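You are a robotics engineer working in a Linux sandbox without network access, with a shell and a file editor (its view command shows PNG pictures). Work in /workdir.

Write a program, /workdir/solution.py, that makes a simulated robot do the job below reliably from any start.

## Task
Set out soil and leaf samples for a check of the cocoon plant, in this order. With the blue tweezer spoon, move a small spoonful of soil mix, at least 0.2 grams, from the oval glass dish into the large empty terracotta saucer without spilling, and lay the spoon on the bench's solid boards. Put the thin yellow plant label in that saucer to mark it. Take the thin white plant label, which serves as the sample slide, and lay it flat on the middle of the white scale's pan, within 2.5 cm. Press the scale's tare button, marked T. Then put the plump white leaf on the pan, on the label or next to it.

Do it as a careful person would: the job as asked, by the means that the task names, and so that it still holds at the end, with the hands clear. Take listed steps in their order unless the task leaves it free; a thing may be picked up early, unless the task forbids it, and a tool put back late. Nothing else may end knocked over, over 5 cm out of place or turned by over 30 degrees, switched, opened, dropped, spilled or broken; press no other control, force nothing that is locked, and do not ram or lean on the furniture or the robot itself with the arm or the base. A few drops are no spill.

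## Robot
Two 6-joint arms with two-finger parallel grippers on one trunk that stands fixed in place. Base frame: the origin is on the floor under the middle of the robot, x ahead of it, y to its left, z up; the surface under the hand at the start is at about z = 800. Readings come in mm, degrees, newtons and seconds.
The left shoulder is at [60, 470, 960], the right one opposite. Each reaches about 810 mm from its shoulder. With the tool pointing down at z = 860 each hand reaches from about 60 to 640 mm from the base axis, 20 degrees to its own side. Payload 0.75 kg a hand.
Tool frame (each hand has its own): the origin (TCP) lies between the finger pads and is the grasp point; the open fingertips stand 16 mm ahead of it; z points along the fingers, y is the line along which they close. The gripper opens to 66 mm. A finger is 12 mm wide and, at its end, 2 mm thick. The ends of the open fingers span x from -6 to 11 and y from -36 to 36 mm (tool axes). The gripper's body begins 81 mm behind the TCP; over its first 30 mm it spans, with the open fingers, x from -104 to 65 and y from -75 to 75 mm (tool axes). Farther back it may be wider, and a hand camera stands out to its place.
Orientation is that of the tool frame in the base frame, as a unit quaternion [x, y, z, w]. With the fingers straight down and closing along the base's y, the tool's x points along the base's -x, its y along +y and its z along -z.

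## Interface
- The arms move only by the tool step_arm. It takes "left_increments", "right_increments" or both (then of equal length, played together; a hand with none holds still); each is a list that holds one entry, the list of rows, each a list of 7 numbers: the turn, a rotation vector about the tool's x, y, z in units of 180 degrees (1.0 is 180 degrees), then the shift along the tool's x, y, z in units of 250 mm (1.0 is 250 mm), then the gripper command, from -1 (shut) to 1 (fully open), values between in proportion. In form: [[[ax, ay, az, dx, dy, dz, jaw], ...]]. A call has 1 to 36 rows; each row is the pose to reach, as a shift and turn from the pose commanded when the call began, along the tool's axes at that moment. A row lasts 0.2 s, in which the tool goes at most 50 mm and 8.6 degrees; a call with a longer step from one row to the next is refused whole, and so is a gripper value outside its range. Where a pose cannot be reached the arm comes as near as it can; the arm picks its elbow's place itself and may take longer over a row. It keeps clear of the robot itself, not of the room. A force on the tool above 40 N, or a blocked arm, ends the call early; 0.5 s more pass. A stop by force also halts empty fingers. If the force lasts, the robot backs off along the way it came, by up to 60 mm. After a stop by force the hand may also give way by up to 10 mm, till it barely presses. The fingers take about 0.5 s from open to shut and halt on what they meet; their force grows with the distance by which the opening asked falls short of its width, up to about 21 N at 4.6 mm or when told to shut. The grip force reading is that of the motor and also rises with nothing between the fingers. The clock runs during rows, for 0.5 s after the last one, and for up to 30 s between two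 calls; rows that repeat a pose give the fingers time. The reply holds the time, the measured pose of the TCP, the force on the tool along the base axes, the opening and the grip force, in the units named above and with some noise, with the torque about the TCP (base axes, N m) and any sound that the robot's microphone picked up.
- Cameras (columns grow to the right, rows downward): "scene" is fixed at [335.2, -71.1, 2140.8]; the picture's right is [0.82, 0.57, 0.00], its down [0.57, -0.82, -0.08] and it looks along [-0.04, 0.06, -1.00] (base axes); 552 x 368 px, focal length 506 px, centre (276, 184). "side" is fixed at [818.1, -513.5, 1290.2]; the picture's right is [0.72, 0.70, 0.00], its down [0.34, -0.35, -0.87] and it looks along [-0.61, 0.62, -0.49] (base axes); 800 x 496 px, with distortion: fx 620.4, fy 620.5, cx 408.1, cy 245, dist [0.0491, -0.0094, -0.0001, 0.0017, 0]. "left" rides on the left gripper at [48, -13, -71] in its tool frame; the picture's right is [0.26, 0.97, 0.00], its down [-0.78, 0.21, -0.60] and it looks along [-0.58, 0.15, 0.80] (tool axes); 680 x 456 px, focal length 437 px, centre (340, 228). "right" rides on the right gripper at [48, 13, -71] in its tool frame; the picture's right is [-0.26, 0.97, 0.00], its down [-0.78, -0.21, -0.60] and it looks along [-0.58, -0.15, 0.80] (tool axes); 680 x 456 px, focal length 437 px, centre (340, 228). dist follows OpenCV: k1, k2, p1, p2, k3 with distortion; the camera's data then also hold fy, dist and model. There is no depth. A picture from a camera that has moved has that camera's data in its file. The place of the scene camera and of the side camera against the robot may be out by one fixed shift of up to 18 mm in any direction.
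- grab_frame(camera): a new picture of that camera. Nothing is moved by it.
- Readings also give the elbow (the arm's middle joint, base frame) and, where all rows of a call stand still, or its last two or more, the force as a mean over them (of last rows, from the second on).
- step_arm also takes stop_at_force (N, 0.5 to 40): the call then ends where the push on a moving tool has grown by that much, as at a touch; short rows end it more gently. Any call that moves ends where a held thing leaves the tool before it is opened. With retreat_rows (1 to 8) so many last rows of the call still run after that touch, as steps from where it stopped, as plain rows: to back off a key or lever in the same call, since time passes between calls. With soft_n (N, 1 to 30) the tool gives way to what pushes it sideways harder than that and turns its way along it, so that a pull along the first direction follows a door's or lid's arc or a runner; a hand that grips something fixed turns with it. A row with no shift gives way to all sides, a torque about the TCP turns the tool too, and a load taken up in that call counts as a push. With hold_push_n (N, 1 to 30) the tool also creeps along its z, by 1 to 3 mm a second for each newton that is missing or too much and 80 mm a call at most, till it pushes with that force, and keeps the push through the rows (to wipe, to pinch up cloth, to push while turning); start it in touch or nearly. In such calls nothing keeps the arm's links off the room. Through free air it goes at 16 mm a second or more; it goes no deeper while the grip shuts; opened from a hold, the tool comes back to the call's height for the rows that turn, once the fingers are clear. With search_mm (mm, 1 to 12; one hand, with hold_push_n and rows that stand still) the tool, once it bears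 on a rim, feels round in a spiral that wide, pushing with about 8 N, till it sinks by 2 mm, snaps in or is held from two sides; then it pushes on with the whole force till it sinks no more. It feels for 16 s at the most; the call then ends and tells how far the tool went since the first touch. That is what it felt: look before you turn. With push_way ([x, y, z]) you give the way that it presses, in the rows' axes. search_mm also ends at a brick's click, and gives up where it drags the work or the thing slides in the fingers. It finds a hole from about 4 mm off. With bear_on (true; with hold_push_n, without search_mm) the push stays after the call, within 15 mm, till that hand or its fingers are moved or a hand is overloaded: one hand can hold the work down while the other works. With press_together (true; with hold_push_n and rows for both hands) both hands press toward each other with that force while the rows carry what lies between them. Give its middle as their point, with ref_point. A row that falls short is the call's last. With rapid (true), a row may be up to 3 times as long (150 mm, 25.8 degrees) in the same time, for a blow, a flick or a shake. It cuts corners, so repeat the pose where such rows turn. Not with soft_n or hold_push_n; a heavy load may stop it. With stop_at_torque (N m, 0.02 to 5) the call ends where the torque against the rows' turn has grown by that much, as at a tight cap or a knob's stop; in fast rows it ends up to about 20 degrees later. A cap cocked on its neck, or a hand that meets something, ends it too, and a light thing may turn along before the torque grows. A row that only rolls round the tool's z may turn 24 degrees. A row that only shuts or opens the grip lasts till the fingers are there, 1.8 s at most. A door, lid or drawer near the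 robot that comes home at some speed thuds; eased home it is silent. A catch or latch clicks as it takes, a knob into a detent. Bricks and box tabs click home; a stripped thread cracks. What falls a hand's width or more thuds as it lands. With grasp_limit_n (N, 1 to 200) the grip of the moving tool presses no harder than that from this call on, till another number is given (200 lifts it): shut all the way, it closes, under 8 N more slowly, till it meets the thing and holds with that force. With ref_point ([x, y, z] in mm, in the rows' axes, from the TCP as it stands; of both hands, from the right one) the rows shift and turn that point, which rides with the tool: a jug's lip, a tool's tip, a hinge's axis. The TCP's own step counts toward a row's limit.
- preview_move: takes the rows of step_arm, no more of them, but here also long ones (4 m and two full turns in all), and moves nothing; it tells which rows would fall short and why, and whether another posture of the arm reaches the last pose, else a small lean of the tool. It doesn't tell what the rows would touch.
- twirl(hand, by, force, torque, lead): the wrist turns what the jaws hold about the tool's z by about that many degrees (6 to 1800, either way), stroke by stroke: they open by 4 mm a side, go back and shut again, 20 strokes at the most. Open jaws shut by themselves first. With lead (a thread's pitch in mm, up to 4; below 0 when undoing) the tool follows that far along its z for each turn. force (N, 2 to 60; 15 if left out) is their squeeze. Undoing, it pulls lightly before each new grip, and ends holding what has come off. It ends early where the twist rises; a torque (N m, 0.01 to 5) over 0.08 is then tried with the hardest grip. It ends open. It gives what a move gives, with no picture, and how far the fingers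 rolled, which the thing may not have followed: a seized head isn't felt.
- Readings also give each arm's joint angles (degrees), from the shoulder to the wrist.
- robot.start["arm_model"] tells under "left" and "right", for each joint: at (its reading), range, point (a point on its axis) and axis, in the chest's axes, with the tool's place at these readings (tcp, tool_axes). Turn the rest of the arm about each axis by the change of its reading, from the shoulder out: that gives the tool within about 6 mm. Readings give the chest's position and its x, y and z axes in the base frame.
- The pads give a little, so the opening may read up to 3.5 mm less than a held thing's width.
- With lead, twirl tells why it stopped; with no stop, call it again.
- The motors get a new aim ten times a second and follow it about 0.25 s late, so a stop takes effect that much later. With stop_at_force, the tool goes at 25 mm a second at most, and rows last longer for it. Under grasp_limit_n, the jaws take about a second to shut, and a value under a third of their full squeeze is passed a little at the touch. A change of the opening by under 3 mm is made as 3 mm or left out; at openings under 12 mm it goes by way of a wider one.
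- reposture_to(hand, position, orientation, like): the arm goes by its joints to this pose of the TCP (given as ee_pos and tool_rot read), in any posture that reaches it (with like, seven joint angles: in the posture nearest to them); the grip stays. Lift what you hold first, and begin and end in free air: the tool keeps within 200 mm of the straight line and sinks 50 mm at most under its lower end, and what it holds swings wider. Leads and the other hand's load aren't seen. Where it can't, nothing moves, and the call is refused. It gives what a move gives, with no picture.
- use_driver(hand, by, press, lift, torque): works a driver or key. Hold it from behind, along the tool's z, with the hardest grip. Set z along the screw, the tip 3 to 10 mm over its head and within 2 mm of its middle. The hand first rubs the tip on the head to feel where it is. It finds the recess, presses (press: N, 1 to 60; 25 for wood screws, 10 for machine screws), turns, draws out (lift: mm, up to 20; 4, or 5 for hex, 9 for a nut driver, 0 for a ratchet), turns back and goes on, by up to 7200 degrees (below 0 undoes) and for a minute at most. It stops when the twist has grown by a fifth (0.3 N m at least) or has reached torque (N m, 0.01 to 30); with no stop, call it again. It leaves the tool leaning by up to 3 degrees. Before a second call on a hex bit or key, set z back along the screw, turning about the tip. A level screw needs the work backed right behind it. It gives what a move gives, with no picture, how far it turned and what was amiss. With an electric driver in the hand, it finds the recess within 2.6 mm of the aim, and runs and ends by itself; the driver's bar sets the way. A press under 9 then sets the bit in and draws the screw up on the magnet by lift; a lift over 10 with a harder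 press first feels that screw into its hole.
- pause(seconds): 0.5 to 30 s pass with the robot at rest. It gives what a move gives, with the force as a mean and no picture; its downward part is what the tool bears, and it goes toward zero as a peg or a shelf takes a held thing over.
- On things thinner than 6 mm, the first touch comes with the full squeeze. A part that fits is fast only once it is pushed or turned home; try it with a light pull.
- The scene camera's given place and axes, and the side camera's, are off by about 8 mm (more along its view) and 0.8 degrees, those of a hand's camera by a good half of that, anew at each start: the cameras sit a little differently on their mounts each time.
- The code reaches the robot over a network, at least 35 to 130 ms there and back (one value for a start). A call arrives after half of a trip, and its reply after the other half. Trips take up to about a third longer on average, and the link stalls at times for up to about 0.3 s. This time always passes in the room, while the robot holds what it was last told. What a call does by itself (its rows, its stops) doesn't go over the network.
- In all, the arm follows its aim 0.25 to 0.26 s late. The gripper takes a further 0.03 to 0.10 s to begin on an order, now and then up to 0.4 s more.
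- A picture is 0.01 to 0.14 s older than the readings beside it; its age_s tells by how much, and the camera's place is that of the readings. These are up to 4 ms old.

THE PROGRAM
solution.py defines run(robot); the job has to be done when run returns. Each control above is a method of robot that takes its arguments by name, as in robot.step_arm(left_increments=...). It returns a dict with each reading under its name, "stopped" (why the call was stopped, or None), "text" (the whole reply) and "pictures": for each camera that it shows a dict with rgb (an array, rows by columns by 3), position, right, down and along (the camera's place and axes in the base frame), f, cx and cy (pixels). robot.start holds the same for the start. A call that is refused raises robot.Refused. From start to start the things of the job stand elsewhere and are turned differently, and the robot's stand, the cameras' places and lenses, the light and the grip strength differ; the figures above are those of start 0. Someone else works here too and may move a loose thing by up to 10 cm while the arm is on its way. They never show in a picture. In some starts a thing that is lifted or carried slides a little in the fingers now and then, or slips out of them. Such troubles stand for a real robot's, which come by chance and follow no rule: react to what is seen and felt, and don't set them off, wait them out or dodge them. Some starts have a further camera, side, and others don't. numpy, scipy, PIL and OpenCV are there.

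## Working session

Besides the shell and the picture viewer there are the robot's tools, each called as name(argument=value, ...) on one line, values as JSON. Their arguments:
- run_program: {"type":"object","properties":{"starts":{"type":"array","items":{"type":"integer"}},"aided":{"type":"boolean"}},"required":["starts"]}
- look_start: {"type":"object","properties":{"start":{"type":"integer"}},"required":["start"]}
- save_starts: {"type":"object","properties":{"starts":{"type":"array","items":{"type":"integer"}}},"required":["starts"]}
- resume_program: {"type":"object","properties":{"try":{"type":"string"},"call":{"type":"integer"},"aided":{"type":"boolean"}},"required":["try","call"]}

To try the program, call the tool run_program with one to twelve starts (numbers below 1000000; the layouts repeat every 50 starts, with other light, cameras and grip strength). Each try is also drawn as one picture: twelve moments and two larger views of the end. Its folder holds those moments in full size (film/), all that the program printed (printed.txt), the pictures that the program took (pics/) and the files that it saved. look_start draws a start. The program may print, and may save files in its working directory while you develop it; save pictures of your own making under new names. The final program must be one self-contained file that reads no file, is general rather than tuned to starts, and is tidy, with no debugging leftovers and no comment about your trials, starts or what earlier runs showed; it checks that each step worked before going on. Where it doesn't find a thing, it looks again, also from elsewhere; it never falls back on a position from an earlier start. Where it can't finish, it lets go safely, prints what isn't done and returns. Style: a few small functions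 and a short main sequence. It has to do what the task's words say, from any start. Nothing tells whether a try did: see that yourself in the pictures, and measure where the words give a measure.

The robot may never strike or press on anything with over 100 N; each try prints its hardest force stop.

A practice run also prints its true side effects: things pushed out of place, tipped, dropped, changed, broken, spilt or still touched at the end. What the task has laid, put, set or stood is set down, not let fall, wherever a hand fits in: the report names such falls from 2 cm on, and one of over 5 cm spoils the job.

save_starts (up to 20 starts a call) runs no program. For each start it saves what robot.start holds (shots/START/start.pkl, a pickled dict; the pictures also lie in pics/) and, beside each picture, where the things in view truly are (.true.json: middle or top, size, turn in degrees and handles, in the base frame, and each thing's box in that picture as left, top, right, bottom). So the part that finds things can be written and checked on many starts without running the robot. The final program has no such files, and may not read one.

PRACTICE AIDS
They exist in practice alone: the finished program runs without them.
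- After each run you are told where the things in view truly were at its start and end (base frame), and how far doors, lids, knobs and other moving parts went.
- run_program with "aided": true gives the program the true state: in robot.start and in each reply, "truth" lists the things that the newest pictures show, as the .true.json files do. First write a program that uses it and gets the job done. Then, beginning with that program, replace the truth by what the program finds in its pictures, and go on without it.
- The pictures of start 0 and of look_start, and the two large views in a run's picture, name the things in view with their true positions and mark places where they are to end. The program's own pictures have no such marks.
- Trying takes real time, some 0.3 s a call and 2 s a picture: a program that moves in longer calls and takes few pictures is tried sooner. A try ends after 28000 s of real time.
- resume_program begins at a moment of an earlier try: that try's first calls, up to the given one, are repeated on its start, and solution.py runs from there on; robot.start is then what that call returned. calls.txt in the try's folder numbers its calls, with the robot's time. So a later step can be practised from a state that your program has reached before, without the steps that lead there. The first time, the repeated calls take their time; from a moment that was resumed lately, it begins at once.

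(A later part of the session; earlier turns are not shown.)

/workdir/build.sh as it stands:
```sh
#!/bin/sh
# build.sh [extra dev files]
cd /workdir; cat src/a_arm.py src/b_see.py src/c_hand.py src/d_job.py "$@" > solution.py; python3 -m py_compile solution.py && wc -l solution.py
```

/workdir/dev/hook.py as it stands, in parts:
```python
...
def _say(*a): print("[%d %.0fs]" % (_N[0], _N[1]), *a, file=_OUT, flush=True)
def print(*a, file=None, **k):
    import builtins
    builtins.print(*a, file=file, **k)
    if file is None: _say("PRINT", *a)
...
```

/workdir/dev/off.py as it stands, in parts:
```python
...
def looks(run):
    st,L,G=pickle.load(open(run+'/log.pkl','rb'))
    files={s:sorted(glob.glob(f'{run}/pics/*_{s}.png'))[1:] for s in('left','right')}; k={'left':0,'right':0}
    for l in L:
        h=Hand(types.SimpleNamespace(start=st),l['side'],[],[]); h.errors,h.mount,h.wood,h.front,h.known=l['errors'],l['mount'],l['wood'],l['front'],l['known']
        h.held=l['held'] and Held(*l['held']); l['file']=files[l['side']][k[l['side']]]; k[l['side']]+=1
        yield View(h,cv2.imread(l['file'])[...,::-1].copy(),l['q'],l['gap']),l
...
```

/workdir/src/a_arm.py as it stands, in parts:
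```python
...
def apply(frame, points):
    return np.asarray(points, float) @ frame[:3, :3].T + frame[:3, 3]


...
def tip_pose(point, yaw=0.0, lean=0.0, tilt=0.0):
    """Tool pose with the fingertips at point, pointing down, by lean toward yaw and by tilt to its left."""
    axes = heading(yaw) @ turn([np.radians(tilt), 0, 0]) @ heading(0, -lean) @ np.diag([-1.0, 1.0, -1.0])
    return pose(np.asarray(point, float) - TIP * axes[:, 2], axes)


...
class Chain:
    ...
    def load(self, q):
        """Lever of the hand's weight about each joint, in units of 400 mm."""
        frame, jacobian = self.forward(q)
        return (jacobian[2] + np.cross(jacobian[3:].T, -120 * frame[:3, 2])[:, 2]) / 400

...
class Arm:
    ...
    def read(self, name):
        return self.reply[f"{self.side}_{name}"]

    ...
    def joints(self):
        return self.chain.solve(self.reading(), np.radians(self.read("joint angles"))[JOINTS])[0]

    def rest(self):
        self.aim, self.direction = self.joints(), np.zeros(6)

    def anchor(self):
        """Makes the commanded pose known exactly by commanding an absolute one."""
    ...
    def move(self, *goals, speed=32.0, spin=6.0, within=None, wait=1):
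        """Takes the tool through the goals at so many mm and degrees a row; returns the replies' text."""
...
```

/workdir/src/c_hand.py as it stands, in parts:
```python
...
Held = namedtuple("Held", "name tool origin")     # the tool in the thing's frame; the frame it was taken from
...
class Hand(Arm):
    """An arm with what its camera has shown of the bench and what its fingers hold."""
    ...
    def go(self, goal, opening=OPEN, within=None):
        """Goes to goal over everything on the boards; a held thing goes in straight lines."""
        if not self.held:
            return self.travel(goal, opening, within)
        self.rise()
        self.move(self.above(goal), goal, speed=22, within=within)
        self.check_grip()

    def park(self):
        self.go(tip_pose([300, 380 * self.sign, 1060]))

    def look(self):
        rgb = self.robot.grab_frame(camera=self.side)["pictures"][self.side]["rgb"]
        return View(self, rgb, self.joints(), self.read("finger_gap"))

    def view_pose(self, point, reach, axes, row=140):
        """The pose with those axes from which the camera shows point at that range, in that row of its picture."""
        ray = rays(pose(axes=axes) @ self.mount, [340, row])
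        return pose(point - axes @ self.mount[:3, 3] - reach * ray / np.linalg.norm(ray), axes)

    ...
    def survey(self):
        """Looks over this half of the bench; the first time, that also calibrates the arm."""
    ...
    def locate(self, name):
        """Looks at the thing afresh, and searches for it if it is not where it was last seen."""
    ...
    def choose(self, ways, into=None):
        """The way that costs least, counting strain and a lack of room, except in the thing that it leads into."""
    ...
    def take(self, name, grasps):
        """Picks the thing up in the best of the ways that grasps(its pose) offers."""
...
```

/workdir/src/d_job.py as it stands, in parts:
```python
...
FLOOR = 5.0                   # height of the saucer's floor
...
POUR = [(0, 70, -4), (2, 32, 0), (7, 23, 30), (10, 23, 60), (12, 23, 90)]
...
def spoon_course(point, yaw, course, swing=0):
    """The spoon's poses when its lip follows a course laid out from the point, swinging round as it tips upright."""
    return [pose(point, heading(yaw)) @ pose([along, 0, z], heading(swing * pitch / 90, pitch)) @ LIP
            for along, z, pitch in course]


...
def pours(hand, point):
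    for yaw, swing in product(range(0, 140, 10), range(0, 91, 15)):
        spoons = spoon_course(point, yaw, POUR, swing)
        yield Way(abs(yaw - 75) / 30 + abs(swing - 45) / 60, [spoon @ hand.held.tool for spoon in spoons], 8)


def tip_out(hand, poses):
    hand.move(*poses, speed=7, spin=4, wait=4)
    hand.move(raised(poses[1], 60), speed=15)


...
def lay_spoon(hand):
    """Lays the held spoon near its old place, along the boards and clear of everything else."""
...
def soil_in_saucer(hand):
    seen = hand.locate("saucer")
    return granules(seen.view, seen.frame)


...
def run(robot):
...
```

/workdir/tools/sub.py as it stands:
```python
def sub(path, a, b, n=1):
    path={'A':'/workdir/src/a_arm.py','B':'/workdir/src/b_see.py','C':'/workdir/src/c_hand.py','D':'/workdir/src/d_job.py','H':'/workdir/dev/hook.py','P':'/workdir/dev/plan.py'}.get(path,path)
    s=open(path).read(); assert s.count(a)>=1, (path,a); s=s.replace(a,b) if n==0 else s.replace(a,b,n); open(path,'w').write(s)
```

```bash
cd /workdir && cut -c1-175 runs/019_start0/dev.txt | head -75; echo; grep -E "granules|track s(oil|au)|PRINT|held" runs/019_start1/dev.txt | cut -c1-150 | head -44
```

```text
[24 42s] survey right front 223.2 cpu 9 saucer 1.00 434,-161; pot 0.96 574,-130; yellow label 0.95 576,-129; soil 0.93 411,40; spoon 0.85 274,-167; pot 0.77 430,-182; soil 0.8
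[26 55s] locate saucer (433.7 -160.6 800.0 | 135 -0) m0.99 true [430.0, -160.0, 810.0] y-90.0 t0
[26 55s]   granules 0 
[28 58s] locate soil (408.2 39.3 837.0 | -178 -0) m0.94 true [410.0, 45.0, 826.0] y0.0 t0
[30 62s] locate spoon (272.6 -167.7 805.0 | 85 -0) m0.94 true [270.0, -167.0, 805.0] y85.0 t0
[30 62s]   way cost 0.0 room 53 z axis [ 0.05  0.61 -0.79]
[34 70s]   track spoon (273.2 -168.7 805.0 | 85 -0) m0.90 d1.2 true [270.0, -167.0, 805.0] y85.0 t0
[36 74s]   grip 0 -> 7.1 tip [ 274.  -158.2  803.7]
[37 76s]   way cost 6.0 room 72 z axis [ 0.17  0.64 -0.75]
[40 85s]       held spoon [-0.9  2.9 -0.8] yaw/tilt 75.0 21 exp (368.1 -97.7 926.4 | 75 20) gap 7.1
[40 85s]   track soil (411.1 41.3 837.0 | 177 -0) m0.81 d3.4 true [410.0, 45.0, 826.0] y0.0 t0
[42 97s]   way cost 0.2 room 20 z axis [ 0.33 -0.72 -0.61]
[45 104s]       held spoon [-1.   3.  -1.1] yaw/tilt 68.0 4 exp (407.2 -226.3 871.1 | 68 -4) gap 7.1
[45 104s]   track saucer (434.4 -161.2 800.0 | 135 -0) m0.89 d1.0 true [430.0, -160.0, 810.0] y-90.0 t0
[48 119s]   way cost 0.0 room 37 z axis [-0.11  0.6  -0.79]
[52 129s]   grip 19 -> 19.1 tip [ 270.  -158.6  804.1]
[56 138s] locate saucer (433.7 -160.8 800.0 | 161 -0) m0.99 true [430.0, -160.0, 810.0] y-90.0 t0
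[56 138s]   granules 639 [ 432. -137.  808.]
[58 142s] locate spoon (271.7 -167.9 805.0 | 100 -0) m0.94 true [269.0, -167.0, 805.0] y100.0 t0
[61 146s] locate saucer (433.7 -160.0 800.0 | 56 -0) m0.99 true [430.0, -160.0, 810.0] y-90.0 t0
[61 146s]   granules 714 [ 432. -136.  808.]
[63 150s] locate yellow label (575.7 -129.9 861.0 | -0 -0) m0.98 true [570.0, -130.0, 861.0] y0.0 t0
[63 150s]   way cost 0.4 room 46 z axis [ 0.42 -0.   -0.91]
[66 154s]   track yellow label (576.6 -130.8 861.0 | 0 -0) m0.97 d1.3 true [570.0, -130.0, 861.0] y0.0 t0
[69 160s]   grip 0 -> 15.9 tip [ 576.5 -131.4  855.7]
[70 162s]   way cost 5.5 room 21 z axis [ 0.43 -0.   -0.9 ]
[73 167s]       held yellow label [-6.4  0.2 -0.1] yaw/tilt 0.0 0 exp (434.4 -168.2 851.1 | 0 0) gap 15.9
[73 167s]   track saucer (434.3 -161.2 800.0 | 55 -0) m0.95 d1.3 true [430.0, -160.0, 810.0] y-90.0 t0
[79 175s]   grip 28 -> 27.1 tip [ 434.8 -169.9  807.7]
[105 225s] survey left front 217.8 cpu 28 white label 0.97 575,218; scale 1.00 388,289; leaf 0.92 535,279; small saucer 0.99 624,389; button 0.97 302,234; pot 0.80 619,219; so
[107 242s] locate button (302.2 233.9 800.0 | 152 -0) m0.94 true [304.0, 235.0, 819.0] yNone tNone
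[110 246s] locate scale (387.4 289.4 800.0 | 180 -0) m0.99 true [390.0, 290.0, 809.0] y-90.0 t0
[112 253s] locate white label (575.4 218.4 848.5 | -0 -76) m0.96 true [576.0, 220.0, 848.0] y0.0 t76
[112 253s]   way cost 0.0 room 18 z axis [ 0.87 -0.   -0.5 ]
[114 259s]   track white label (577.6 219.0 848.5 | -1 -76) m0.99 d2.3 true [576.0, 220.0, 848.0] y0.0 t76
[118 265s]     ~ white label [576.0, 220.0, 848.0] -> [573.0, 220.0, 851.0] 0.0 69
[118 265s]   grip 0 -> 15.6 tip [590.6 217.8 883.6]
[119 267s]   way cost 0.0 room 32 z axis [-0.28  0.   -0.96]
[122 274s]       held white label [ 3.1  0.4 -6.8] yaw/tilt -1.0 12 exp (405.9 289.7 863.8 | -1 0) gap 15.6
[122 274s]   track scale (388.5 289.1 800.0 | 179 -0) m0.99 d1.2 true [390.0, 290.0, 809.0] y-90.0 t0
[124 278s]   grip 28 -> 27.8 tip [443.5 285.3 821. ]
[128 286s]   marks >.5 332 [12. -1.] >.08 1279
[130 289s] locate button (302.2 234.1 800.0 | 154 -0) m0.94 true [304.0, 235.0, 819.0] yNone tNone
[130 289s]   way cost 0.0 room 38 z axis [ 0.  0. -1.]
[133 293s]   track button (301.9 234.1 800.0 | 154 -0) m0.92 d0.3 true [304.0, 235.0, 819.0] yNone tNone
[134 295s]   grip 0 -> 0.0 tip [300.8 235.3 844.6]
[136 298s] ['heard: click']
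[140 305s]   marks >.5 338 [12. -2.] >.08 1172
[142 309s] locate leaf (534.5 279.0 805.0 | 50 -0) m0.87 true [535.0, 279.0, 805.0] y-129.0 t30
[142 309s]   way cost 1.4 room 11 z axis [-0.11 -0.13 -0.98]
[145 317s]   track leaf (533.3 278.4 805.0 | 49 -0) m0.87 d1.3 true [535.0, 279.0, 805.0] y-129.0 t30
[147 322s]   grip 0 -> 10.8 tip [533.4 277.4 802.3]
[148 324s]   way cost 0.3 room 74 z axis [ 0.18 -0.   -0.98]
[153 335s]       held leaf [-2.7 -2.4  1.1] yaw/tilt -2.0 30 exp (406.3 307.7 863.9 | 178 -0) gap 10.8
[153 335s]   track scale None true [390.0, 290.0, 809.0] y-90.0 t0
[156 341s]       held leaf [-2.  -2.7  1. ] yaw/tilt -29.0 32 exp (316.9 309.7 1074.4 | 151 -10) gap 10.8
[156 341s] PRINT add_leaf: the left hand cannot reach [ -35.  476. 1070.]
[161 353s]   grip 26 -> 25.8 tip [533.2 277.6 802.3]
[164 362s]   marks >.5 320 [12. -1.] >.08 1422
[166 366s] locate leaf (535.1 278.0 805.0 | 48 -0) m0.86 true [535.0, 278.0, 805.0] y-132.0 t30
[166 366s]   way cost 1.4 room 11 z axis [-0.12 -0.13 -0.98]
[169 375s]   track leaf (533.6 277.5 805.0 | 46 -0) m0.87 d1.5 true [535.0, 278.0, 805.0] y-132.0 t30
[172 380s]   grip 0 -> 10.8 tip [533.4 278.4 802.1]
[173 382s]   way cost 0.3 room 73 z axis [ 0.17 -0.01 -0.98]
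[179 395s]       held leaf [-1.2 -0.3  0.5] yaw/tilt -1.0 30 exp (406.8 309.7 862.5 | 179 -0) gap 10.8
[179 395s]   track scale None true [390.0, 290.0, 809.0] y-90.0 t0
[182 400s]       held leaf [-1.7 -0.5  0.4] yaw/tilt -29.0 32 exp (318.2 310.4 1073.9 | 151 -10) gap 10.8
[182 400s] PRINT add_leaf: the left hand cannot reach [ -37.  478. 1070.]
[189 415s]   grip 26 -> 25.5 tip [533.4 278.5 802.2]
[192 423s]   marks >.5 337 [11. -1.] >.08 1156
[194 428s] locate leaf (534.5 277.7 805.0 | 46 -0) m0.87 true [535.0, 278.0, 805.0] y-134.0 t30
[194 428s]   way cost 1.4 room 11 z axis [-0.12 -0.12 -0.98]
[198 437s]   track leaf (533.0 277.4 805.0 | 44 -0) m0.87 d1.5 true [535.0, 278.0, 805.0] y-134.0 t30
[201 443s]   grip 0 -> 10.8 tip [533.4 277.8 802.1]
[202 445s]   way cost 0.3 room 74 z axis [ 0.17 -0.01 -0.99]

[26 55s]   granules 0 
[47 101s]       held spoon [-3.9 -4.5 -0.5] yaw/tilt 75.0 20 exp (396.7 -131.2 926.1 | 75 20) gap 6.8
[47 101s]   track soil (406.6 -3.3 837.0 | 176 -0) m0.95 d1.7 true [410.0, -5.0, 826.0] y0.0 t0
[52 122s]       held spoon [-4.5 -3.9  0.2] yaw/tilt 68.0 4 exp (390.1 -377.4 869.1 | 68 -4) gap 6.8
[52 122s]   track saucer (417.0 -312.9 800.0 | -155 -0) m0.87 d0.5 true [418.0, -315.0, 810.0] y-179.0 t0
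[63 156s]   granules 116 [ 413. -296.  808.]
[80 198s]       held spoon [-3.1 -5.1 -0.7] yaw/tilt 75.0 20 exp (394.8 -131.7 924.6 | 75 20) gap 7.2
[80 198s]   track soil (411.6 -3.2 837.0 | -180 -0) m0.95 d6.9 true [410.0, -5.0, 826.0] y0.0 t0
[85 218s]       held spoon [-2.7 -3.8 -0.2] yaw/tilt 67.0 4 exp (390.5 -379.1 871.4 | 68 -4) gap 7.2
[85 218s]   track saucer (417.0 -312.9 800.0 | -144 -0) m0.83 d1.1 true [418.0, -315.0, 810.0] y-179.0 t0
[98 254s]   granules 120 [ 414. -296.  808.]
[112 294s]       held spoon [-3.7 -3.9 -1. ] yaw/tilt 75.0 20 exp (396.2 -132.3 925.7 | 75 20) gap 7.2
[112 294s]   track soil (411.6 -3.2 837.0 | -180 -0) m0.95 d6.9 true [410.0, -5.0, 826.0] y0.0 t0
[117 314s]       held spoon [-3.5 -3.   0.4] yaw/tilt 68.0 4 exp (388.5 -379.6 869.8 | 68 -4) gap 7.2
[117 314s]   track saucer (416.8 -312.9 800.0 | -154 -0) m0.84 d0.5 true [418.0, -315.0, 810.0] y-179.0 t0
[128 348s]   granules 123 [ 414. -296.  808.]
[143 389s]       held spoon [-4.1 -4.5 -0.7] yaw/tilt 75.0 20 exp (397.7 -129.9 925.3 | 75 20) gap 6.8
[143 389s]   track soil (408.8 -3.7 837.0 | 179 -0) m0.95 d1.6 true [410.0, -5.0, 826.0] y0.0 t0
[149 410s]       held spoon [-3.9 -4.1  0.1] yaw/tilt 67.0 4 exp (390.7 -379.9 870.1 | 68 -4) gap 6.8
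[149 410s]   track saucer (416.6 -313.0 800.0 | -146 -0) m0.84 d0.1 true [418.0, -315.0, 810.0] y-179.0 t0
[161 440s] PRINT move_soil: too little soil has reached the saucer
[165 449s]   granules 125 [ 413. -296.  808.]
[185 494s]       held spoon [-4.4 -3.8 -0.1] yaw/tilt 76.0 20 exp (395.4 -132.0 925.6 | 75 20) gap 7.2
[185 494s]   track soil (411.2 -3.4 837.0 | -179 -0) m0.94 d5.2 true [410.0, -5.0, 826.0] y0.0 t0
[190 514s]       held spoon [-3.7 -3.2 -0.6] yaw/tilt 68.0 4 exp (389.4 -379.4 870.9 | 68 -4) gap 7.2
[190 514s]   track saucer (416.9 -312.9 800.0 | -148 -0) m0.83 d0.7 true [418.0, -315.0, 810.0] y-179.0 t0
[202 549s]   granules 122 [ 414. -295.  808.]
[219 592s]       held spoon [-4.  -3.  -0.6] yaw/tilt 74.0 20 exp (394.2 -129.4 926.2 | 75 20) gap 6.8
[219 592s]   track soil (404.9 -4.2 837.0 | 176 -0) m0.95 d1.0 true [410.0, -5.0, 826.0] y0.0 t0
[225 612s]       held spoon [-4.  -2.7  0.1] yaw/tilt 67.0 4 exp (391.0 -378.3 870.2 | 68 -4) gap 6.8
[225 612s]   track saucer (416.4 -313.1 800.0 | -149 -0) m0.98 d0.4 true [418.0, -315.0, 810.0] y-179.0 t0
[237 648s]   granules 120 [ 414. -295.  808.]
[251 687s]       held spoon [-4.  -2.9 -0.5] yaw/tilt 75.0 20 exp (393.2 -130.5 926.1 | 75 20) gap 7.2
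[251 687s]   track soil (409.7 -3.1 837.0 | 179 -0) m0.95 d5.2 true [410.0, -5.0, 826.0] y0.0 t0
[256 707s]       held spoon [-4.  -3.  -0.1] yaw/tilt 67.0 4 exp (390.7 -379.1 870.3 | 68 -4) gap 7.2
[256 707s]   track saucer (416.8 -312.9 800.0 | -148 -0) m0.99 d0.5 true [418.0, -315.0, 810.0] y-179.0 t0
[267 741s]   granules 122 [ 414. -295.  808.]
[281 781s]       held spoon [-3.4 -3.8 -0.5] yaw/tilt 74.0 20 exp (394.2 -130.7 926.3 | 75 20) gap 7.2
[281 781s]   track soil (412.0 -3.1 837.0 | -180 -0) m0.95 d6.3 true [410.0, -5.0, 826.0] y0.0 t0
[286 801s]       held spoon [-3.  -3.1  0.3] yaw/tilt 67.0 4 exp (390.3 -379.0 869.9 | 68 -4) gap 7.2
[286 801s]   track saucer (416.6 -312.9 800.0 | -151 -0) m0.84 d0.3 true [418.0, -315.0, 810.0] y-179.0 t0
[296 829s] PRINT move_soil: too little soil has reached the saucer
[300 838s]   granules 281 [ 421. -298.  808.]
[305 846s]   granules 288 [ 422. -297.  808.]
```

```bash
cd /workdir && cat > /tmp/s4.py <<'E'
exec(open('/workdir/dev/off.py').read())
ims=[]
for run,ns in(('runs/019_start0',(45,56,122,153)),('runs/019_start1',(47,52,63,80,85,281,286,300))):
    for v,l in looks(run):
        if l['n'] in ns:
            im=v.rgb[...,::-1].copy(); cv2.putText(im,run[-6:]+' %d'%l['n'],(5,440),0,1,(0,255,255),2); ims.append(im)
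cv2.imwrite('view/a.png',cv2.resize(np.vstack([np.hstack(ims[i:i+4]) for i in(0,4,8)]),None,fx=.62,fy=.62,interpolation=cv2.INTER_AREA))
E
python3 /tmp/s4.py
```

```text
(no output)
```

View /workdir/view/a.png

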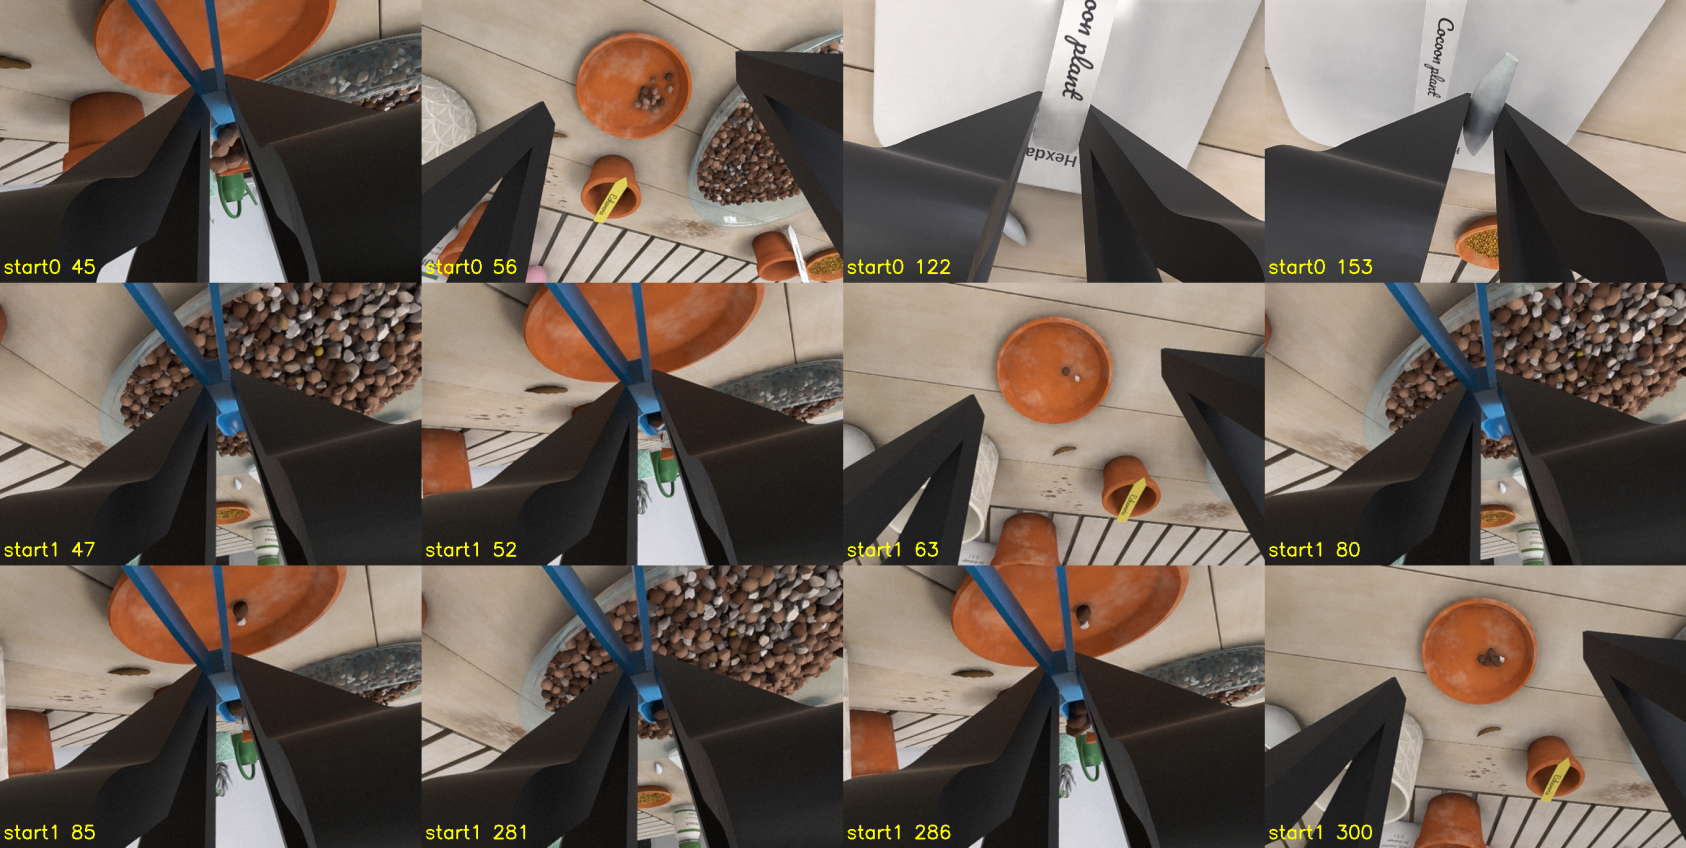

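```bash
cd /workdir && cat > dev/x4.py <<'E'
def _test(robot):
    R = Hand(robot, "right", ["saucer", "pot"], ["soil", "spoon", "yellow label"]); L = Hand(robot, "left", [], [])
    L.park(); R.survey(); R.locate("soil"); R.take("spoon", spoon_grasps)
    soil = R.known["soil"][:3, 3]
    L.go(L.view_pose(soil + [0, 25, 10], 215, tip_pose([0, 0, 0], -75, 0)[:3, :3], 120))
    T = lambda p, yaw, c: [s @ R.held.tool for s in spoon_course(p, yaw, c)]
    def snap(tag): cv2.imwrite("o_%s.png" % tag, L.look().rgb[..., ::-1])
    head = [(-30, 28, 35), (-15, 8, 35)]
    courses = [[(12, -17, 35), (22, -17, 25), (23, -8, 20), (24, 0, 15), (25, 8, 10), (27, 38, -4)],
               [(12, -17, 35), (22, -17, 25), (23, -8, 20), (24, 0, 15), (25, 8, 10), (27, 38, -4)],
               [(5, -11, 35), (15, -11, 25), (16, -5, 20), (17, 2, 15), (18, 8, 10), (20, 38, -4)],
               [(12, -17, 35), (30, -14, 20), (38, -8, 12), (40, 0, 8), (40, 10, 3), (40, 38, -4)]]
    for k, c in enumerate(courses):
        w = T(soil + [(0, 0, -35, 35)[k], 0, 0], 75, head + c)
        R.go(w[0]); R.move(w[1], speed=6, spin=3)
        for j, p in enumerate(w[2:]):
            R.move(p, speed=6, spin=3); snap("%d_%d" % (k, j))
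        w = T(soil + [0, 0, 10], 75, POUR[1:-1] + [(12, 23, 75)])
        R.move(*w, speed=7, spin=4, wait=4); R.move(w[1], speed=10); snap("%d_9" % k)
E
./build.sh dev/hook.py dev/x4.py
```

```text
1244 solution.py
```

run_program(starts=[1], aided=true)

```text
start 1: the program ran to its end; ended at 104 s after 54 calls; force stops 0; side effects: blue spoon is still touched; label doesn't lie flat; picture: runs/020_start1/film.png
truly, at the start (base frame, mm): tweezer spoon middle [269.0, -293.0, 805.0], turned 88.0 degrees; oval glass dish middle [410.0, -5.0, 826.0], turned 0.0 degrees; pot saucer middle [418.0, -315.0, 810.0], turned -179.0 degrees; potting bench top [460.0, -50.0, 800.0], turned -90.0 degrees; plant label middle [570.0, -180.0, 861.0], turned 0.0 degrees; plant label middle [576.0, 170.0, 848.0], turned 0.0 degrees; kitchen scale pan top [408.0, 240.0, 818.0], turned -90.0 degrees; kitchen scale tare button middle [304.0, 185.0, 819.0], slid to -0.0 (shut 0.0, open 2.0); cocoon plant leaf middle [540.0, 227.0, 805.0], turned -112.0 degrees; kitchen scale middle [390.0, 240.0, 809.0], turned -90.0 degrees; sprung prong of the tweezer spoon middle [261.0, -321.0, 805.0], turned to -0.0 degrees (shut 0.0, open 15.0); little terracotta pot middle [620.0, 170.0, 830.0], turned -90.0 degrees; little terracotta pot middle [570.0, -180.0, 830.0], turned -90.0 degrees; fertiliser saucer middle [625.0, 340.0, 809.0], turned -90.0 degrees; shrivelled leaf middle [543.0, -282.0, 803.0], turned -55.0 degrees; tool drawer middle [416.0, -50.0, 705.0], slid to 0.0 (shut 0.0, open 320.0)
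truly, at the end (base frame, mm): tweezer spoon middle [379.0, -104.0, 953.0], turned 75.0 degrees; oval glass dish middle [410.0, -5.0, 826.0], turned 0.0 degrees; pot saucer middle [418.0, -315.0, 810.0], turned -179.0 degrees; potting bench top [460.0, -50.0, 800.0], turned -90.0 degrees; plant label middle [570.0, -180.0, 861.0], turned 0.0 degrees; plant label middle [576.0, 170.0, 848.0], turned 0.0 degrees; kitchen scale pan top [408.0, 240.0, 818.0], turned -90.0 degrees; kitchen scale tare button middle [304.0, 185.0, 819.0], slid to -0.0 (shut 0.0, open 2.0); cocoon plant leaf middle [540.0, 227.0, 805.0], turned -112.0 degrees; sprung prong of the tweezer spoon middle [366.0, -129.0, 949.0], turned to -0.0 degrees (shut 0.0, open 15.0); little terracotta pot middle [570.0, -180.0, 830.0], turned -90.0 degrees; kitchen scale middle [390.0, 240.0, 809.0], turned -90.0 degrees; tool drawer middle [416.0, -50.0, 705.0], slid to 0.0 (shut 0.0, open 320.0); shrivelled leaf middle [543.0, -282.0, 803.0], turned -55.0 degrees; little terracotta pot middle [620.0, 170.0, 830.0], turned -90.0 degrees; cream glazed pot middle [575.0, -435.0, 858.0], turned -90.0 degrees
truly, parts that move: kitchen scale tare button slides from 0 (shut) to 2 (open) mm: -0 at the start, -0 to -0 on the way, -0 at the end; sprung prong of the tweezer spoon turns from 0 (shut) to 15 (open) degrees: -0 at the start, -0 to -0 on the way, -0 at the end; tool drawer slides from 0 (shut) to 320 (open) mm: 0 at the start, 0 to 0 on the way, 0 at the end; cloth drawer slides from 0 (shut) to 320 (open) mm: 0 at the start, 0 to 0 on the way, 0 at the end
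Traceback (most recent call last):
  File "solution.py", line 1220, in run
    (globals().get("_test") or _run)(_Spy(robot))
    ~~~~~~~~~~~~~~~~~~~~~~~~~~~~~~~~^^^^^^^^^^^^^
  File "solution.py", line 1244, in _test
    R.move(*w, speed=7, spin=4, wait=4); R.move(w[1], speed=10); snap("%d_9" % k)
    ~~~~~~^^^^^^^^^^^^^^^^^^^^^^^^^^^^^
  File "solution.py", line 265, in move
    raise Trouble(f"the {self.side} hand cannot reach {np.round(goals[-1][:3, 3])}")
<run_path>.Trouble: the right hand cannot reach [405.  -2. 942.]
```

```bash
cd /workdir && python3 - <<'E'
exec(open('/workdir/tools/sub.py').read())
sub('/workdir/dev/x4.py','''        w = T(soil + [0, 0, 10], 75, POUR[1:-1] + [(12, 23, 75)])
        R.move(*w, speed=7, spin=4, wait=4); R.move(w[1], speed=10); snap("%d_9" % k)
''','''        w = R.choose(pours(R, apply(R.known["saucer"], [0, 0, FLOOR])), "saucer").poses
        R.go(w[0]); tip_out(R, w[1:]); cv2.imwrite("o_%d_9.png" % k, R.look().rgb[..., ::-1])
    lay_spoon(R); soil_in_saucer(R)
''')
E
./build.sh dev/hook.py dev/x4.py
```

```text
1245 solution.py
```

run_program(starts=[1], aided=true)

```text
start 1: the program ran to its end; ended at 95 s after 42 calls; force stops 1, the hardest at 40 N; side effects: blue spoon is still touched; label doesn't lie flat; picture: runs/021_start1/film.png
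truly, at the start (base frame, mm): tweezer spoon middle [269.0, -293.0, 805.0], turned 88.0 degrees; oval glass dish middle [410.0, -5.0, 826.0], turned 0.0 degrees; pot saucer middle [418.0, -315.0, 810.0], turned -179.0 degrees; potting bench top [460.0, -50.0, 800.0], turned -90.0 degrees; plant label middle [570.0, -180.0, 861.0], turned 0.0 degrees; plant label middle [576.0, 170.0, 848.0], turned 0.0 degrees; kitchen scale pan top [408.0, 240.0, 818.0], turned -90.0 degrees; kitchen scale tare button middle [304.0, 185.0, 819.0], slid to -0.0 (shut 0.0, open 2.0); cocoon plant leaf middle [540.0, 227.0, 805.0], turned -112.0 degrees; kitchen scale middle [390.0, 240.0, 809.0], turned -90.0 degrees; sprung prong of the tweezer spoon middle [261.0, -321.0, 805.0], turned to -0.0 degrees (shut 0.0, open 15.0); little terracotta pot middle [620.0, 170.0, 830.0], turned -90.0 degrees; little terracotta pot middle [570.0, -180.0, 830.0], turned -90.0 degrees; fertiliser saucer middle [625.0, 340.0, 809.0], turned -90.0 degrees; shrivelled leaf middle [543.0, -282.0, 803.0], turned -55.0 degrees; tool drawer middle [416.0, -50.0, 705.0], slid to 0.0 (shut 0.0, open 320.0)
truly, at the end (base frame, mm): tweezer spoon middle [379.0, -108.0, 947.0], turned 77.0 degrees; oval glass dish middle [410.0, -5.0, 826.0], turned 0.0 degrees; pot saucer middle [418.0, -315.0, 810.0], turned -179.0 degrees; potting bench top [460.0, -50.0, 800.0], turned -90.0 degrees; plant label middle [570.0, -180.0, 861.0], turned 0.0 degrees; plant label middle [576.0, 170.0, 848.0], turned 0.0 degrees; kitchen scale pan top [408.0, 240.0, 818.0], turned -90.0 degrees; kitchen scale tare button middle [304.0, 185.0, 819.0], slid to -0.0 (shut 0.0, open 2.0); cocoon plant leaf middle [540.0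, 227.0, 805.0], turned -112.0 degrees; sprung prong of the tweezer spoon middle [367.0, -129.0, 962.0], turned to -0.0 degrees (shut 0.0, open 15.0); kitchen scale middle [390.0, 240.0, 809.0], turned -90.0 degrees; little terracotta pot middle [570.0, -180.0, 830.0], turned -90.0 degrees; tool drawer middle [416.0, -50.0, 705.0], slid to 0.0 (shut 0.0, open 320.0); little terracotta pot middle [620.0, 170.0, 830.0], turned -90.0 degrees; shrivelled leaf middle [543.0, -282.0, 803.0], turned -55.0 degrees; fertiliser saucer middle [625.0, 340.0, 809.0], turned -90.0 degrees
truly, parts that move: kitchen scale tare button slides from 0 (shut) to 2 (open) mm: -0 at the start, -0 to -0 on the way, -0 at the end; sprung prong of the tweezer spoon turns from 0 (shut) to 15 (open) degrees: -0 at the start, -0 to -0 on the way, -0 at the end; tool drawer slides from 0 (shut) to 320 (open) mm: 0 at the start, 0 to 0 on the way, 0 at the end; cloth drawer slides from 0 (shut) to 320 (open) mm: 0 at the start, 0 to 0 on the way, 0 at the end
Traceback (most recent call last):
  File "solution.py", line 1220, in run
    (globals().get("_test") or _run)(_Spy(robot))
    ~~~~~~~~~~~~~~~~~~~~~~~~~~~~~~~~^^^^^^^^^^^^^
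  File "solution.py", line 1240, in _test
    R.go(w[0]); R.move(w[1], speed=6, spin=3)
    ~~~~^^^^^^
  File "solution.py", line 697, in go
    self.move(self.above(goal), goal, speed=22, within=within)
    ~~~~~~~~~^^^^^^^^^^^^^^^^^^^^^^^^^^^^^^^^^^^^^^^^^^^^^^^^^
  File "solution.py", line 266, in move
    heard = self.send(aims + aims[-1:] * wait)
  File "solution.py", line 1188, in g
    out = f(self, *a, **k); after(self, out, *a, **k); return out
  File "solution.py", line 246, in send
    raise Trouble(f"the {self.side} arm was stopped: {self.reply['stopped']}")
<run_path>.Trouble: the right arm was stopped: stopped in row 17 (right hand): the force on the tool passed its limit at 40 N (the readings are from after the stop) (hand on the other arm); the commanded pose is now the measured one
```

```bash
cd /workdir && cat > /tmp/o.py <<'E'
import cv2,sys,numpy as np,glob
run=sys.argv[1]; rows=[]
for k in range(9):
    fs=sorted(glob.glob(f'{run}/o_{k}_*.png'))
    if not fs: break
    r=[]
    for f in fs:
        im=cv2.imread(f)
        if f.endswith('9.png'): r.append(cv2.resize(im[0:330,170:500],(240,240)))
        else:
            cx=340+int(sys.argv[2:][k]) if sys.argv[2:] else 340
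            r.append(cv2.resize(im[10:170,cx-80:cx+80],(240,240),interpolation=cv2.INTER_CUBIC))
    rows.append(np.hstack(r))
w=max(r.shape[1] for r in rows)
cv2.imwrite('view/a.png',np.vstack([cv2.copyMakeBorder(r,0,0,0,w-r.shape[1],0) for r in rows]))
E
python3 /tmp/o.py runs/021_start1 0 0 -60 60; tail -3 runs/021_start1/dev.txt
```

```text
<run_path>.Trouble: the right arm was stopped: stopped in row 17 (right hand): the force on the tool passed its limit at 40 N (the readings are from after the stop) (hand on the other arm); the commanded pose is now the measured one

[42 95s] cpu 10Traceback (most recent call last):
  File "/tmp/o.py", line 14, in <module>
    w=max(r.shape[1] for r in rows)
ValueError: max() iterable argument is empty
```

View /workdir/view/a.png

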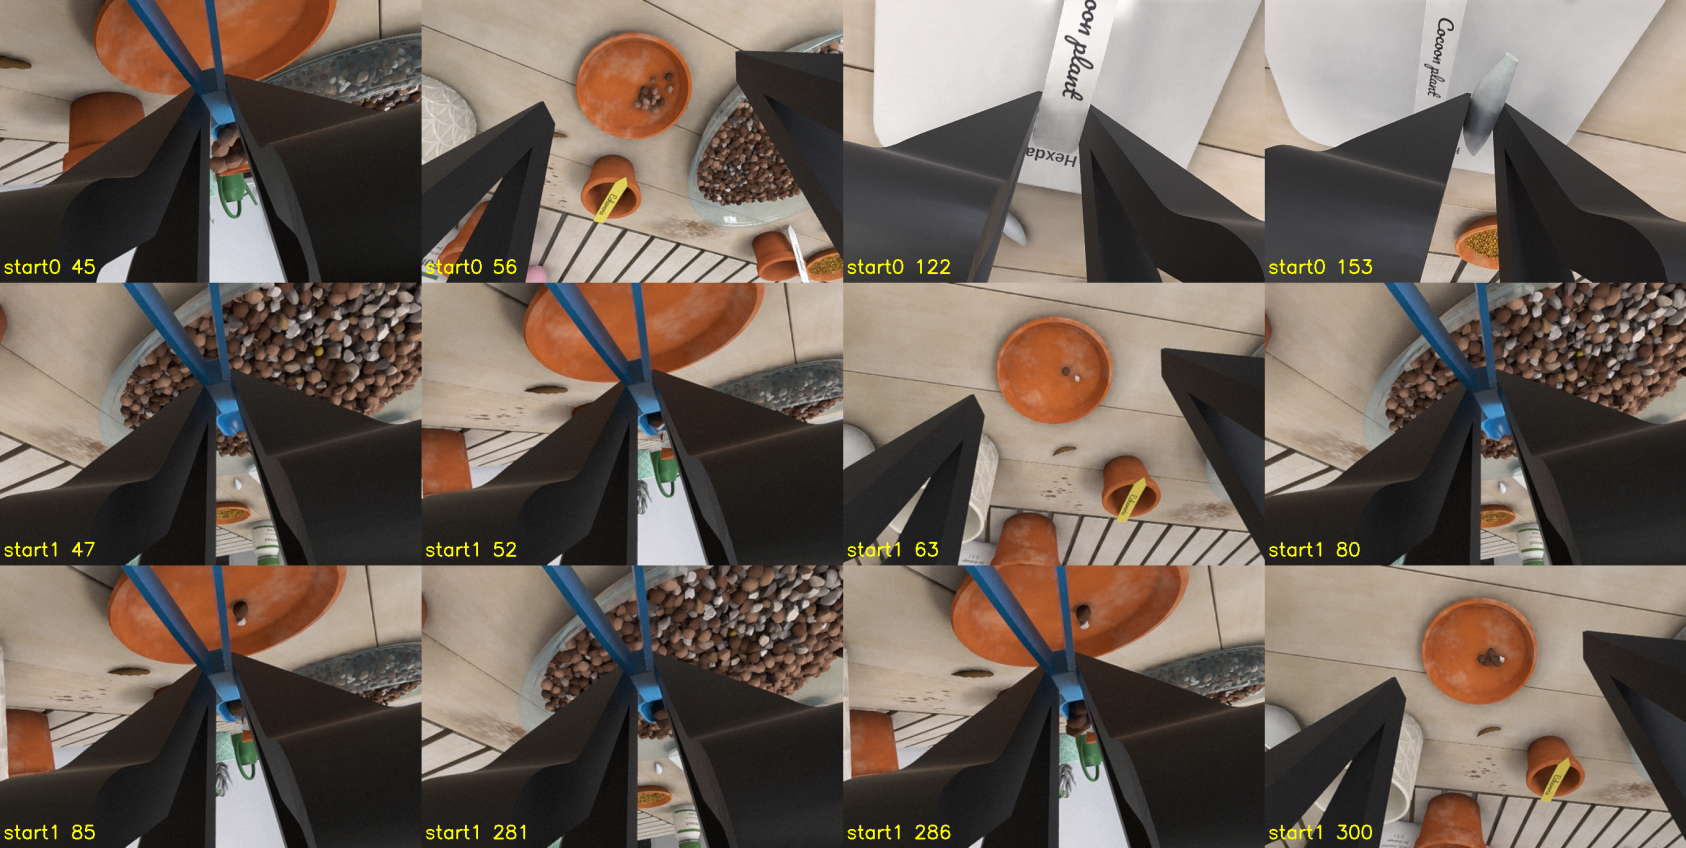

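```bash
cd /workdir && sed -i 's/215, tip_pose(\[0, 0, 0\], -75, 0)/290, tip_pose([0, 0, 0], -75, 15)/' dev/x4.py && ./build.sh dev/hook.py dev/x4.py
```

```text
1245 solution.py
```

run_program(starts=[1], aided=true)

```text
start 1: the program ran to its end; ended at 272 s after 130 calls; force stops 0; side effects: label doesn't lie flat; picture: runs/022_start1/film.png
truly, at the start (base frame, mm): tweezer spoon middle [269.0, -293.0, 805.0], turned 88.0 degrees; oval glass dish middle [410.0, -5.0, 826.0], turned 0.0 degrees; pot saucer middle [418.0, -315.0, 810.0], turned -179.0 degrees; potting bench top [460.0, -50.0, 800.0], turned -90.0 degrees; plant label middle [570.0, -180.0, 861.0], turned 0.0 degrees; plant label middle [576.0, 170.0, 848.0], turned 0.0 degrees; kitchen scale pan top [408.0, 240.0, 818.0], turned -90.0 degrees; kitchen scale tare button middle [304.0, 185.0, 819.0], slid to -0.0 (shut 0.0, open 2.0); cocoon plant leaf middle [540.0, 227.0, 805.0], turned -112.0 degrees; kitchen scale middle [390.0, 240.0, 809.0], turned -90.0 degrees; sprung prong of the tweezer spoon middle [261.0, -321.0, 805.0], turned to -0.0 degrees (shut 0.0, open 15.0); little terracotta pot middle [620.0, 170.0, 830.0], turned -90.0 degrees; little terracotta pot middle [570.0, -180.0, 830.0], turned -90.0 degrees; fertiliser saucer middle [625.0, 340.0, 809.0], turned -90.0 degrees; shrivelled leaf middle [543.0, -282.0, 803.0], turned -55.0 degrees; tool drawer middle [416.0, -50.0, 705.0], slid to 0.0 (shut 0.0, open 320.0)
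truly, at the end (base frame, mm): tweezer spoon middle [268.0, -293.0, 805.0], turned 99.0 degrees; oval glass dish middle [410.0, -5.0, 826.0], turned 0.0 degrees; pot saucer middle [418.0, -315.0, 810.0], turned -179.0 degrees; potting bench top [460.0, -50.0, 800.0], turned -90.0 degrees; plant label middle [570.0, -180.0, 861.0], turned 0.0 degrees; plant label middle [576.0, 170.0, 848.0], turned 0.0 degrees; kitchen scale pan top [408.0, 240.0, 818.0], turned -90.0 degrees; kitchen scale tare button middle [304.0, 185.0, 819.0], slid to -0.0 (shut 0.0, open 2.0); cocoon plant leaf middle [540.0, 227.0, 805.0], turned -112.0 degrees; sprung prong of the tweezer spoon middle [266.0, -322.0, 805.0], turned to -0.0 degrees (shut 0.0, open 15.0); kitchen scale middle [390.0, 240.0, 809.0], turned -90.0 degrees; little terracotta pot middle [620.0, 170.0, 830.0], turned -90.0 degrees; shrivelled leaf middle [543.0, -282.0, 803.0], turned -55.0 degrees; cream glazed pot middle [575.0, -435.0, 858.0], turned -90.0 degrees; little terracotta pot middle [570.0, -180.0, 830.0], turned -90.0 degrees; tool drawer middle [416.0, -50.0, 705.0], slid to 0.0 (shut 0.0, open 320.0)
truly, parts that move: kitchen scale tare button slides from 0 (shut) to 2 (open) mm: -0 at the start, -0 to -0 on the way, -0 at the end; sprung prong of the tweezer spoon turns from 0 (shut) to 15 (open) degrees: -0 at the start, -0 to -0 on the way, -0 at the end; tool drawer slides from 0 (shut) to 320 (open) mm: 0 at the start, 0 to 0 on the way, 0 at the end; cloth drawer slides from 0 (shut) to 320 (open) mm: 0 at the start, 0 to 0 on the way, 0 at the end
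```

```bash
cd /workdir && rm view/a.png; python3 /tmp/o.py runs/022_start1 0 0 -45 45; tail -3 runs/022_start1/dev.txt
```

```text
[130 272s] locate saucer (414.8 -313.2 800.0 | -155 -0) m0.99 true [418.0, -315.0, 810.0] y-179.0 t0
[130 272s]   granules 641 [ 409. -286.  808.]
[130 272s] cpu 12
```

View /workdir/view/a.png

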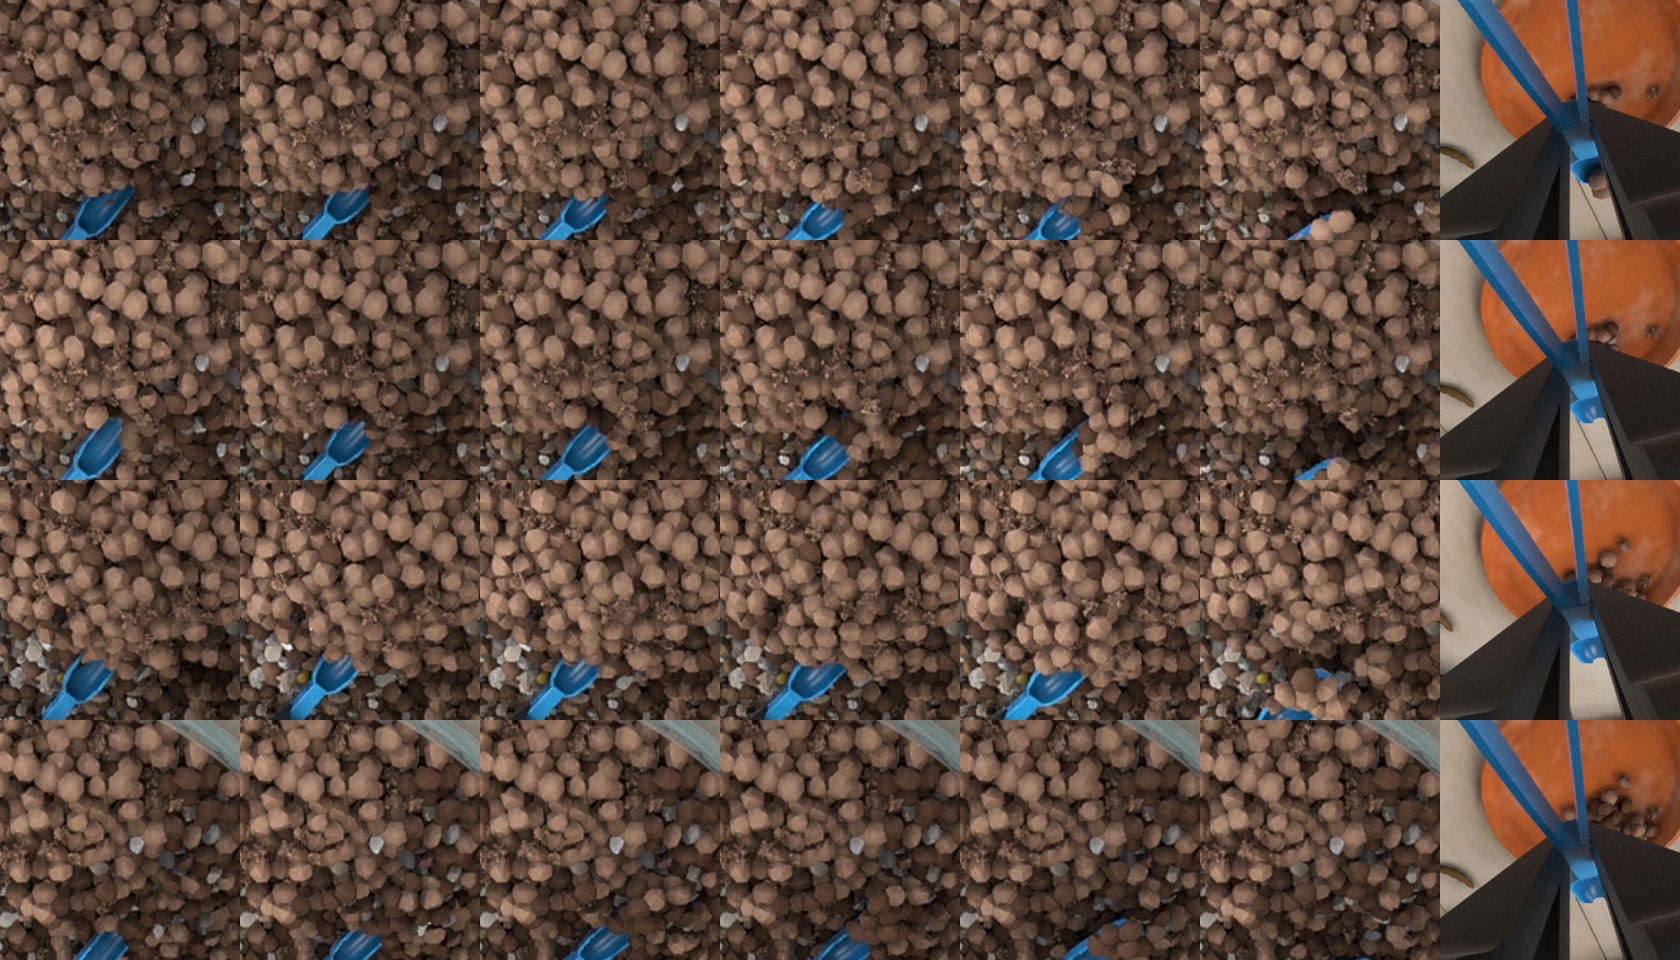

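```bash
cd /workdir; sed -n 50,66p runs/022_start1/calls.txt | cut -c1-100; cat > dev/res.py <<'E'
def _resume(robot, run, n, side="right"):
    """rebuilds a Hand as it was at the look with spy number <= n"""
    import types
    st, L, G = pickle.load(open("/workdir/" + run + "/log.pkl", "rb"))
    l = [l for l in L if l["side"] == side and l["n"] <= n][-1]
    names = (["saucer", "pot"], ["soil", "spoon", "yellow label"]) if side == "right" else (["scale", "button", "small saucer"], ["pot", "soil", "white label", "leaf"])
    h = Hand(types.SimpleNamespace(start=st), side, *names); h.robot = robot
    h.errors, h.mount, h.wood, h.front, h.known = l["errors"], l["mount"], l["wood"], l["front"], l["known"]
    h.held = l["held"] and Held(*l["held"]); h.opening = 0 if h.held else 66
    h.reply = robot.pause(seconds=0.5); h.rest(); h.anchor()
    return h
E
cat > dev/x5.py <<'E'
def _test(robot):
    R = _resume(robot, "runs/022_start1", 58)
    p = apply(R.known["saucer"], [0, 0, FLOOR])
    T = lambda c: [s @ R.held.tool for s in spoon_course(p, 75, c, 45)]
    def snap(tag): cv2.imwrite("o_%s.png" % tag, R.look().rgb[..., ::-1]); _say(tag, np.round(np.degrees(R.joints())))
    snap("a030")
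    for pitch in (90, 97, 105, 112, 120, 130):
        R.move(*T([(5, 60 + (pitch - 90) * 1.5, pitch)]), speed=10, spin=4, wait=3); snap("a%03d" % pitch)
E
python3 - <<'E'
import pickle
st,L,G=pickle.load(open('/workdir/runs/022_start1/log.pkl','rb')); print([(l['n'],l['side'][0]) for l in L][10:30])
E
./build.sh dev/hook.py dev/res.py dev/x5.py
```

```text
50 101.7 s step_arm
51 101.7 s grab_frame
52 103.6 s step_arm
53 109.8 s step_arm
54 117.6 s step_arm
55 120.4 s step_arm
56 124.4 s step_arm
57 124.4 s grab_frame
58 125.6 s step_arm
59 130.6 s step_arm
60 132.6 s step_arm
61 135.2 s step_arm
62 135.2 s grab_frame
63 137.0 s step_arm
64 137.1 s grab_frame
65 138.4 s step_arm
66 138.5 s grab_frame
[(26, 'r'), (29, 'r'), (32, 'r'), (41, 'l'), (43, 'l'), (45, 'l'), (47, 'l'), (49, 'l'), (51, 'l'), (57, 'r'), (62, 'l'), (64, 'l'), (66, 'l'), (68, 'l'), (70, 'l'), (72, 'l'), (78, 'r'), (83, 'l'), (85, 'l'), (87, 'l')]
1244 solution.py
```

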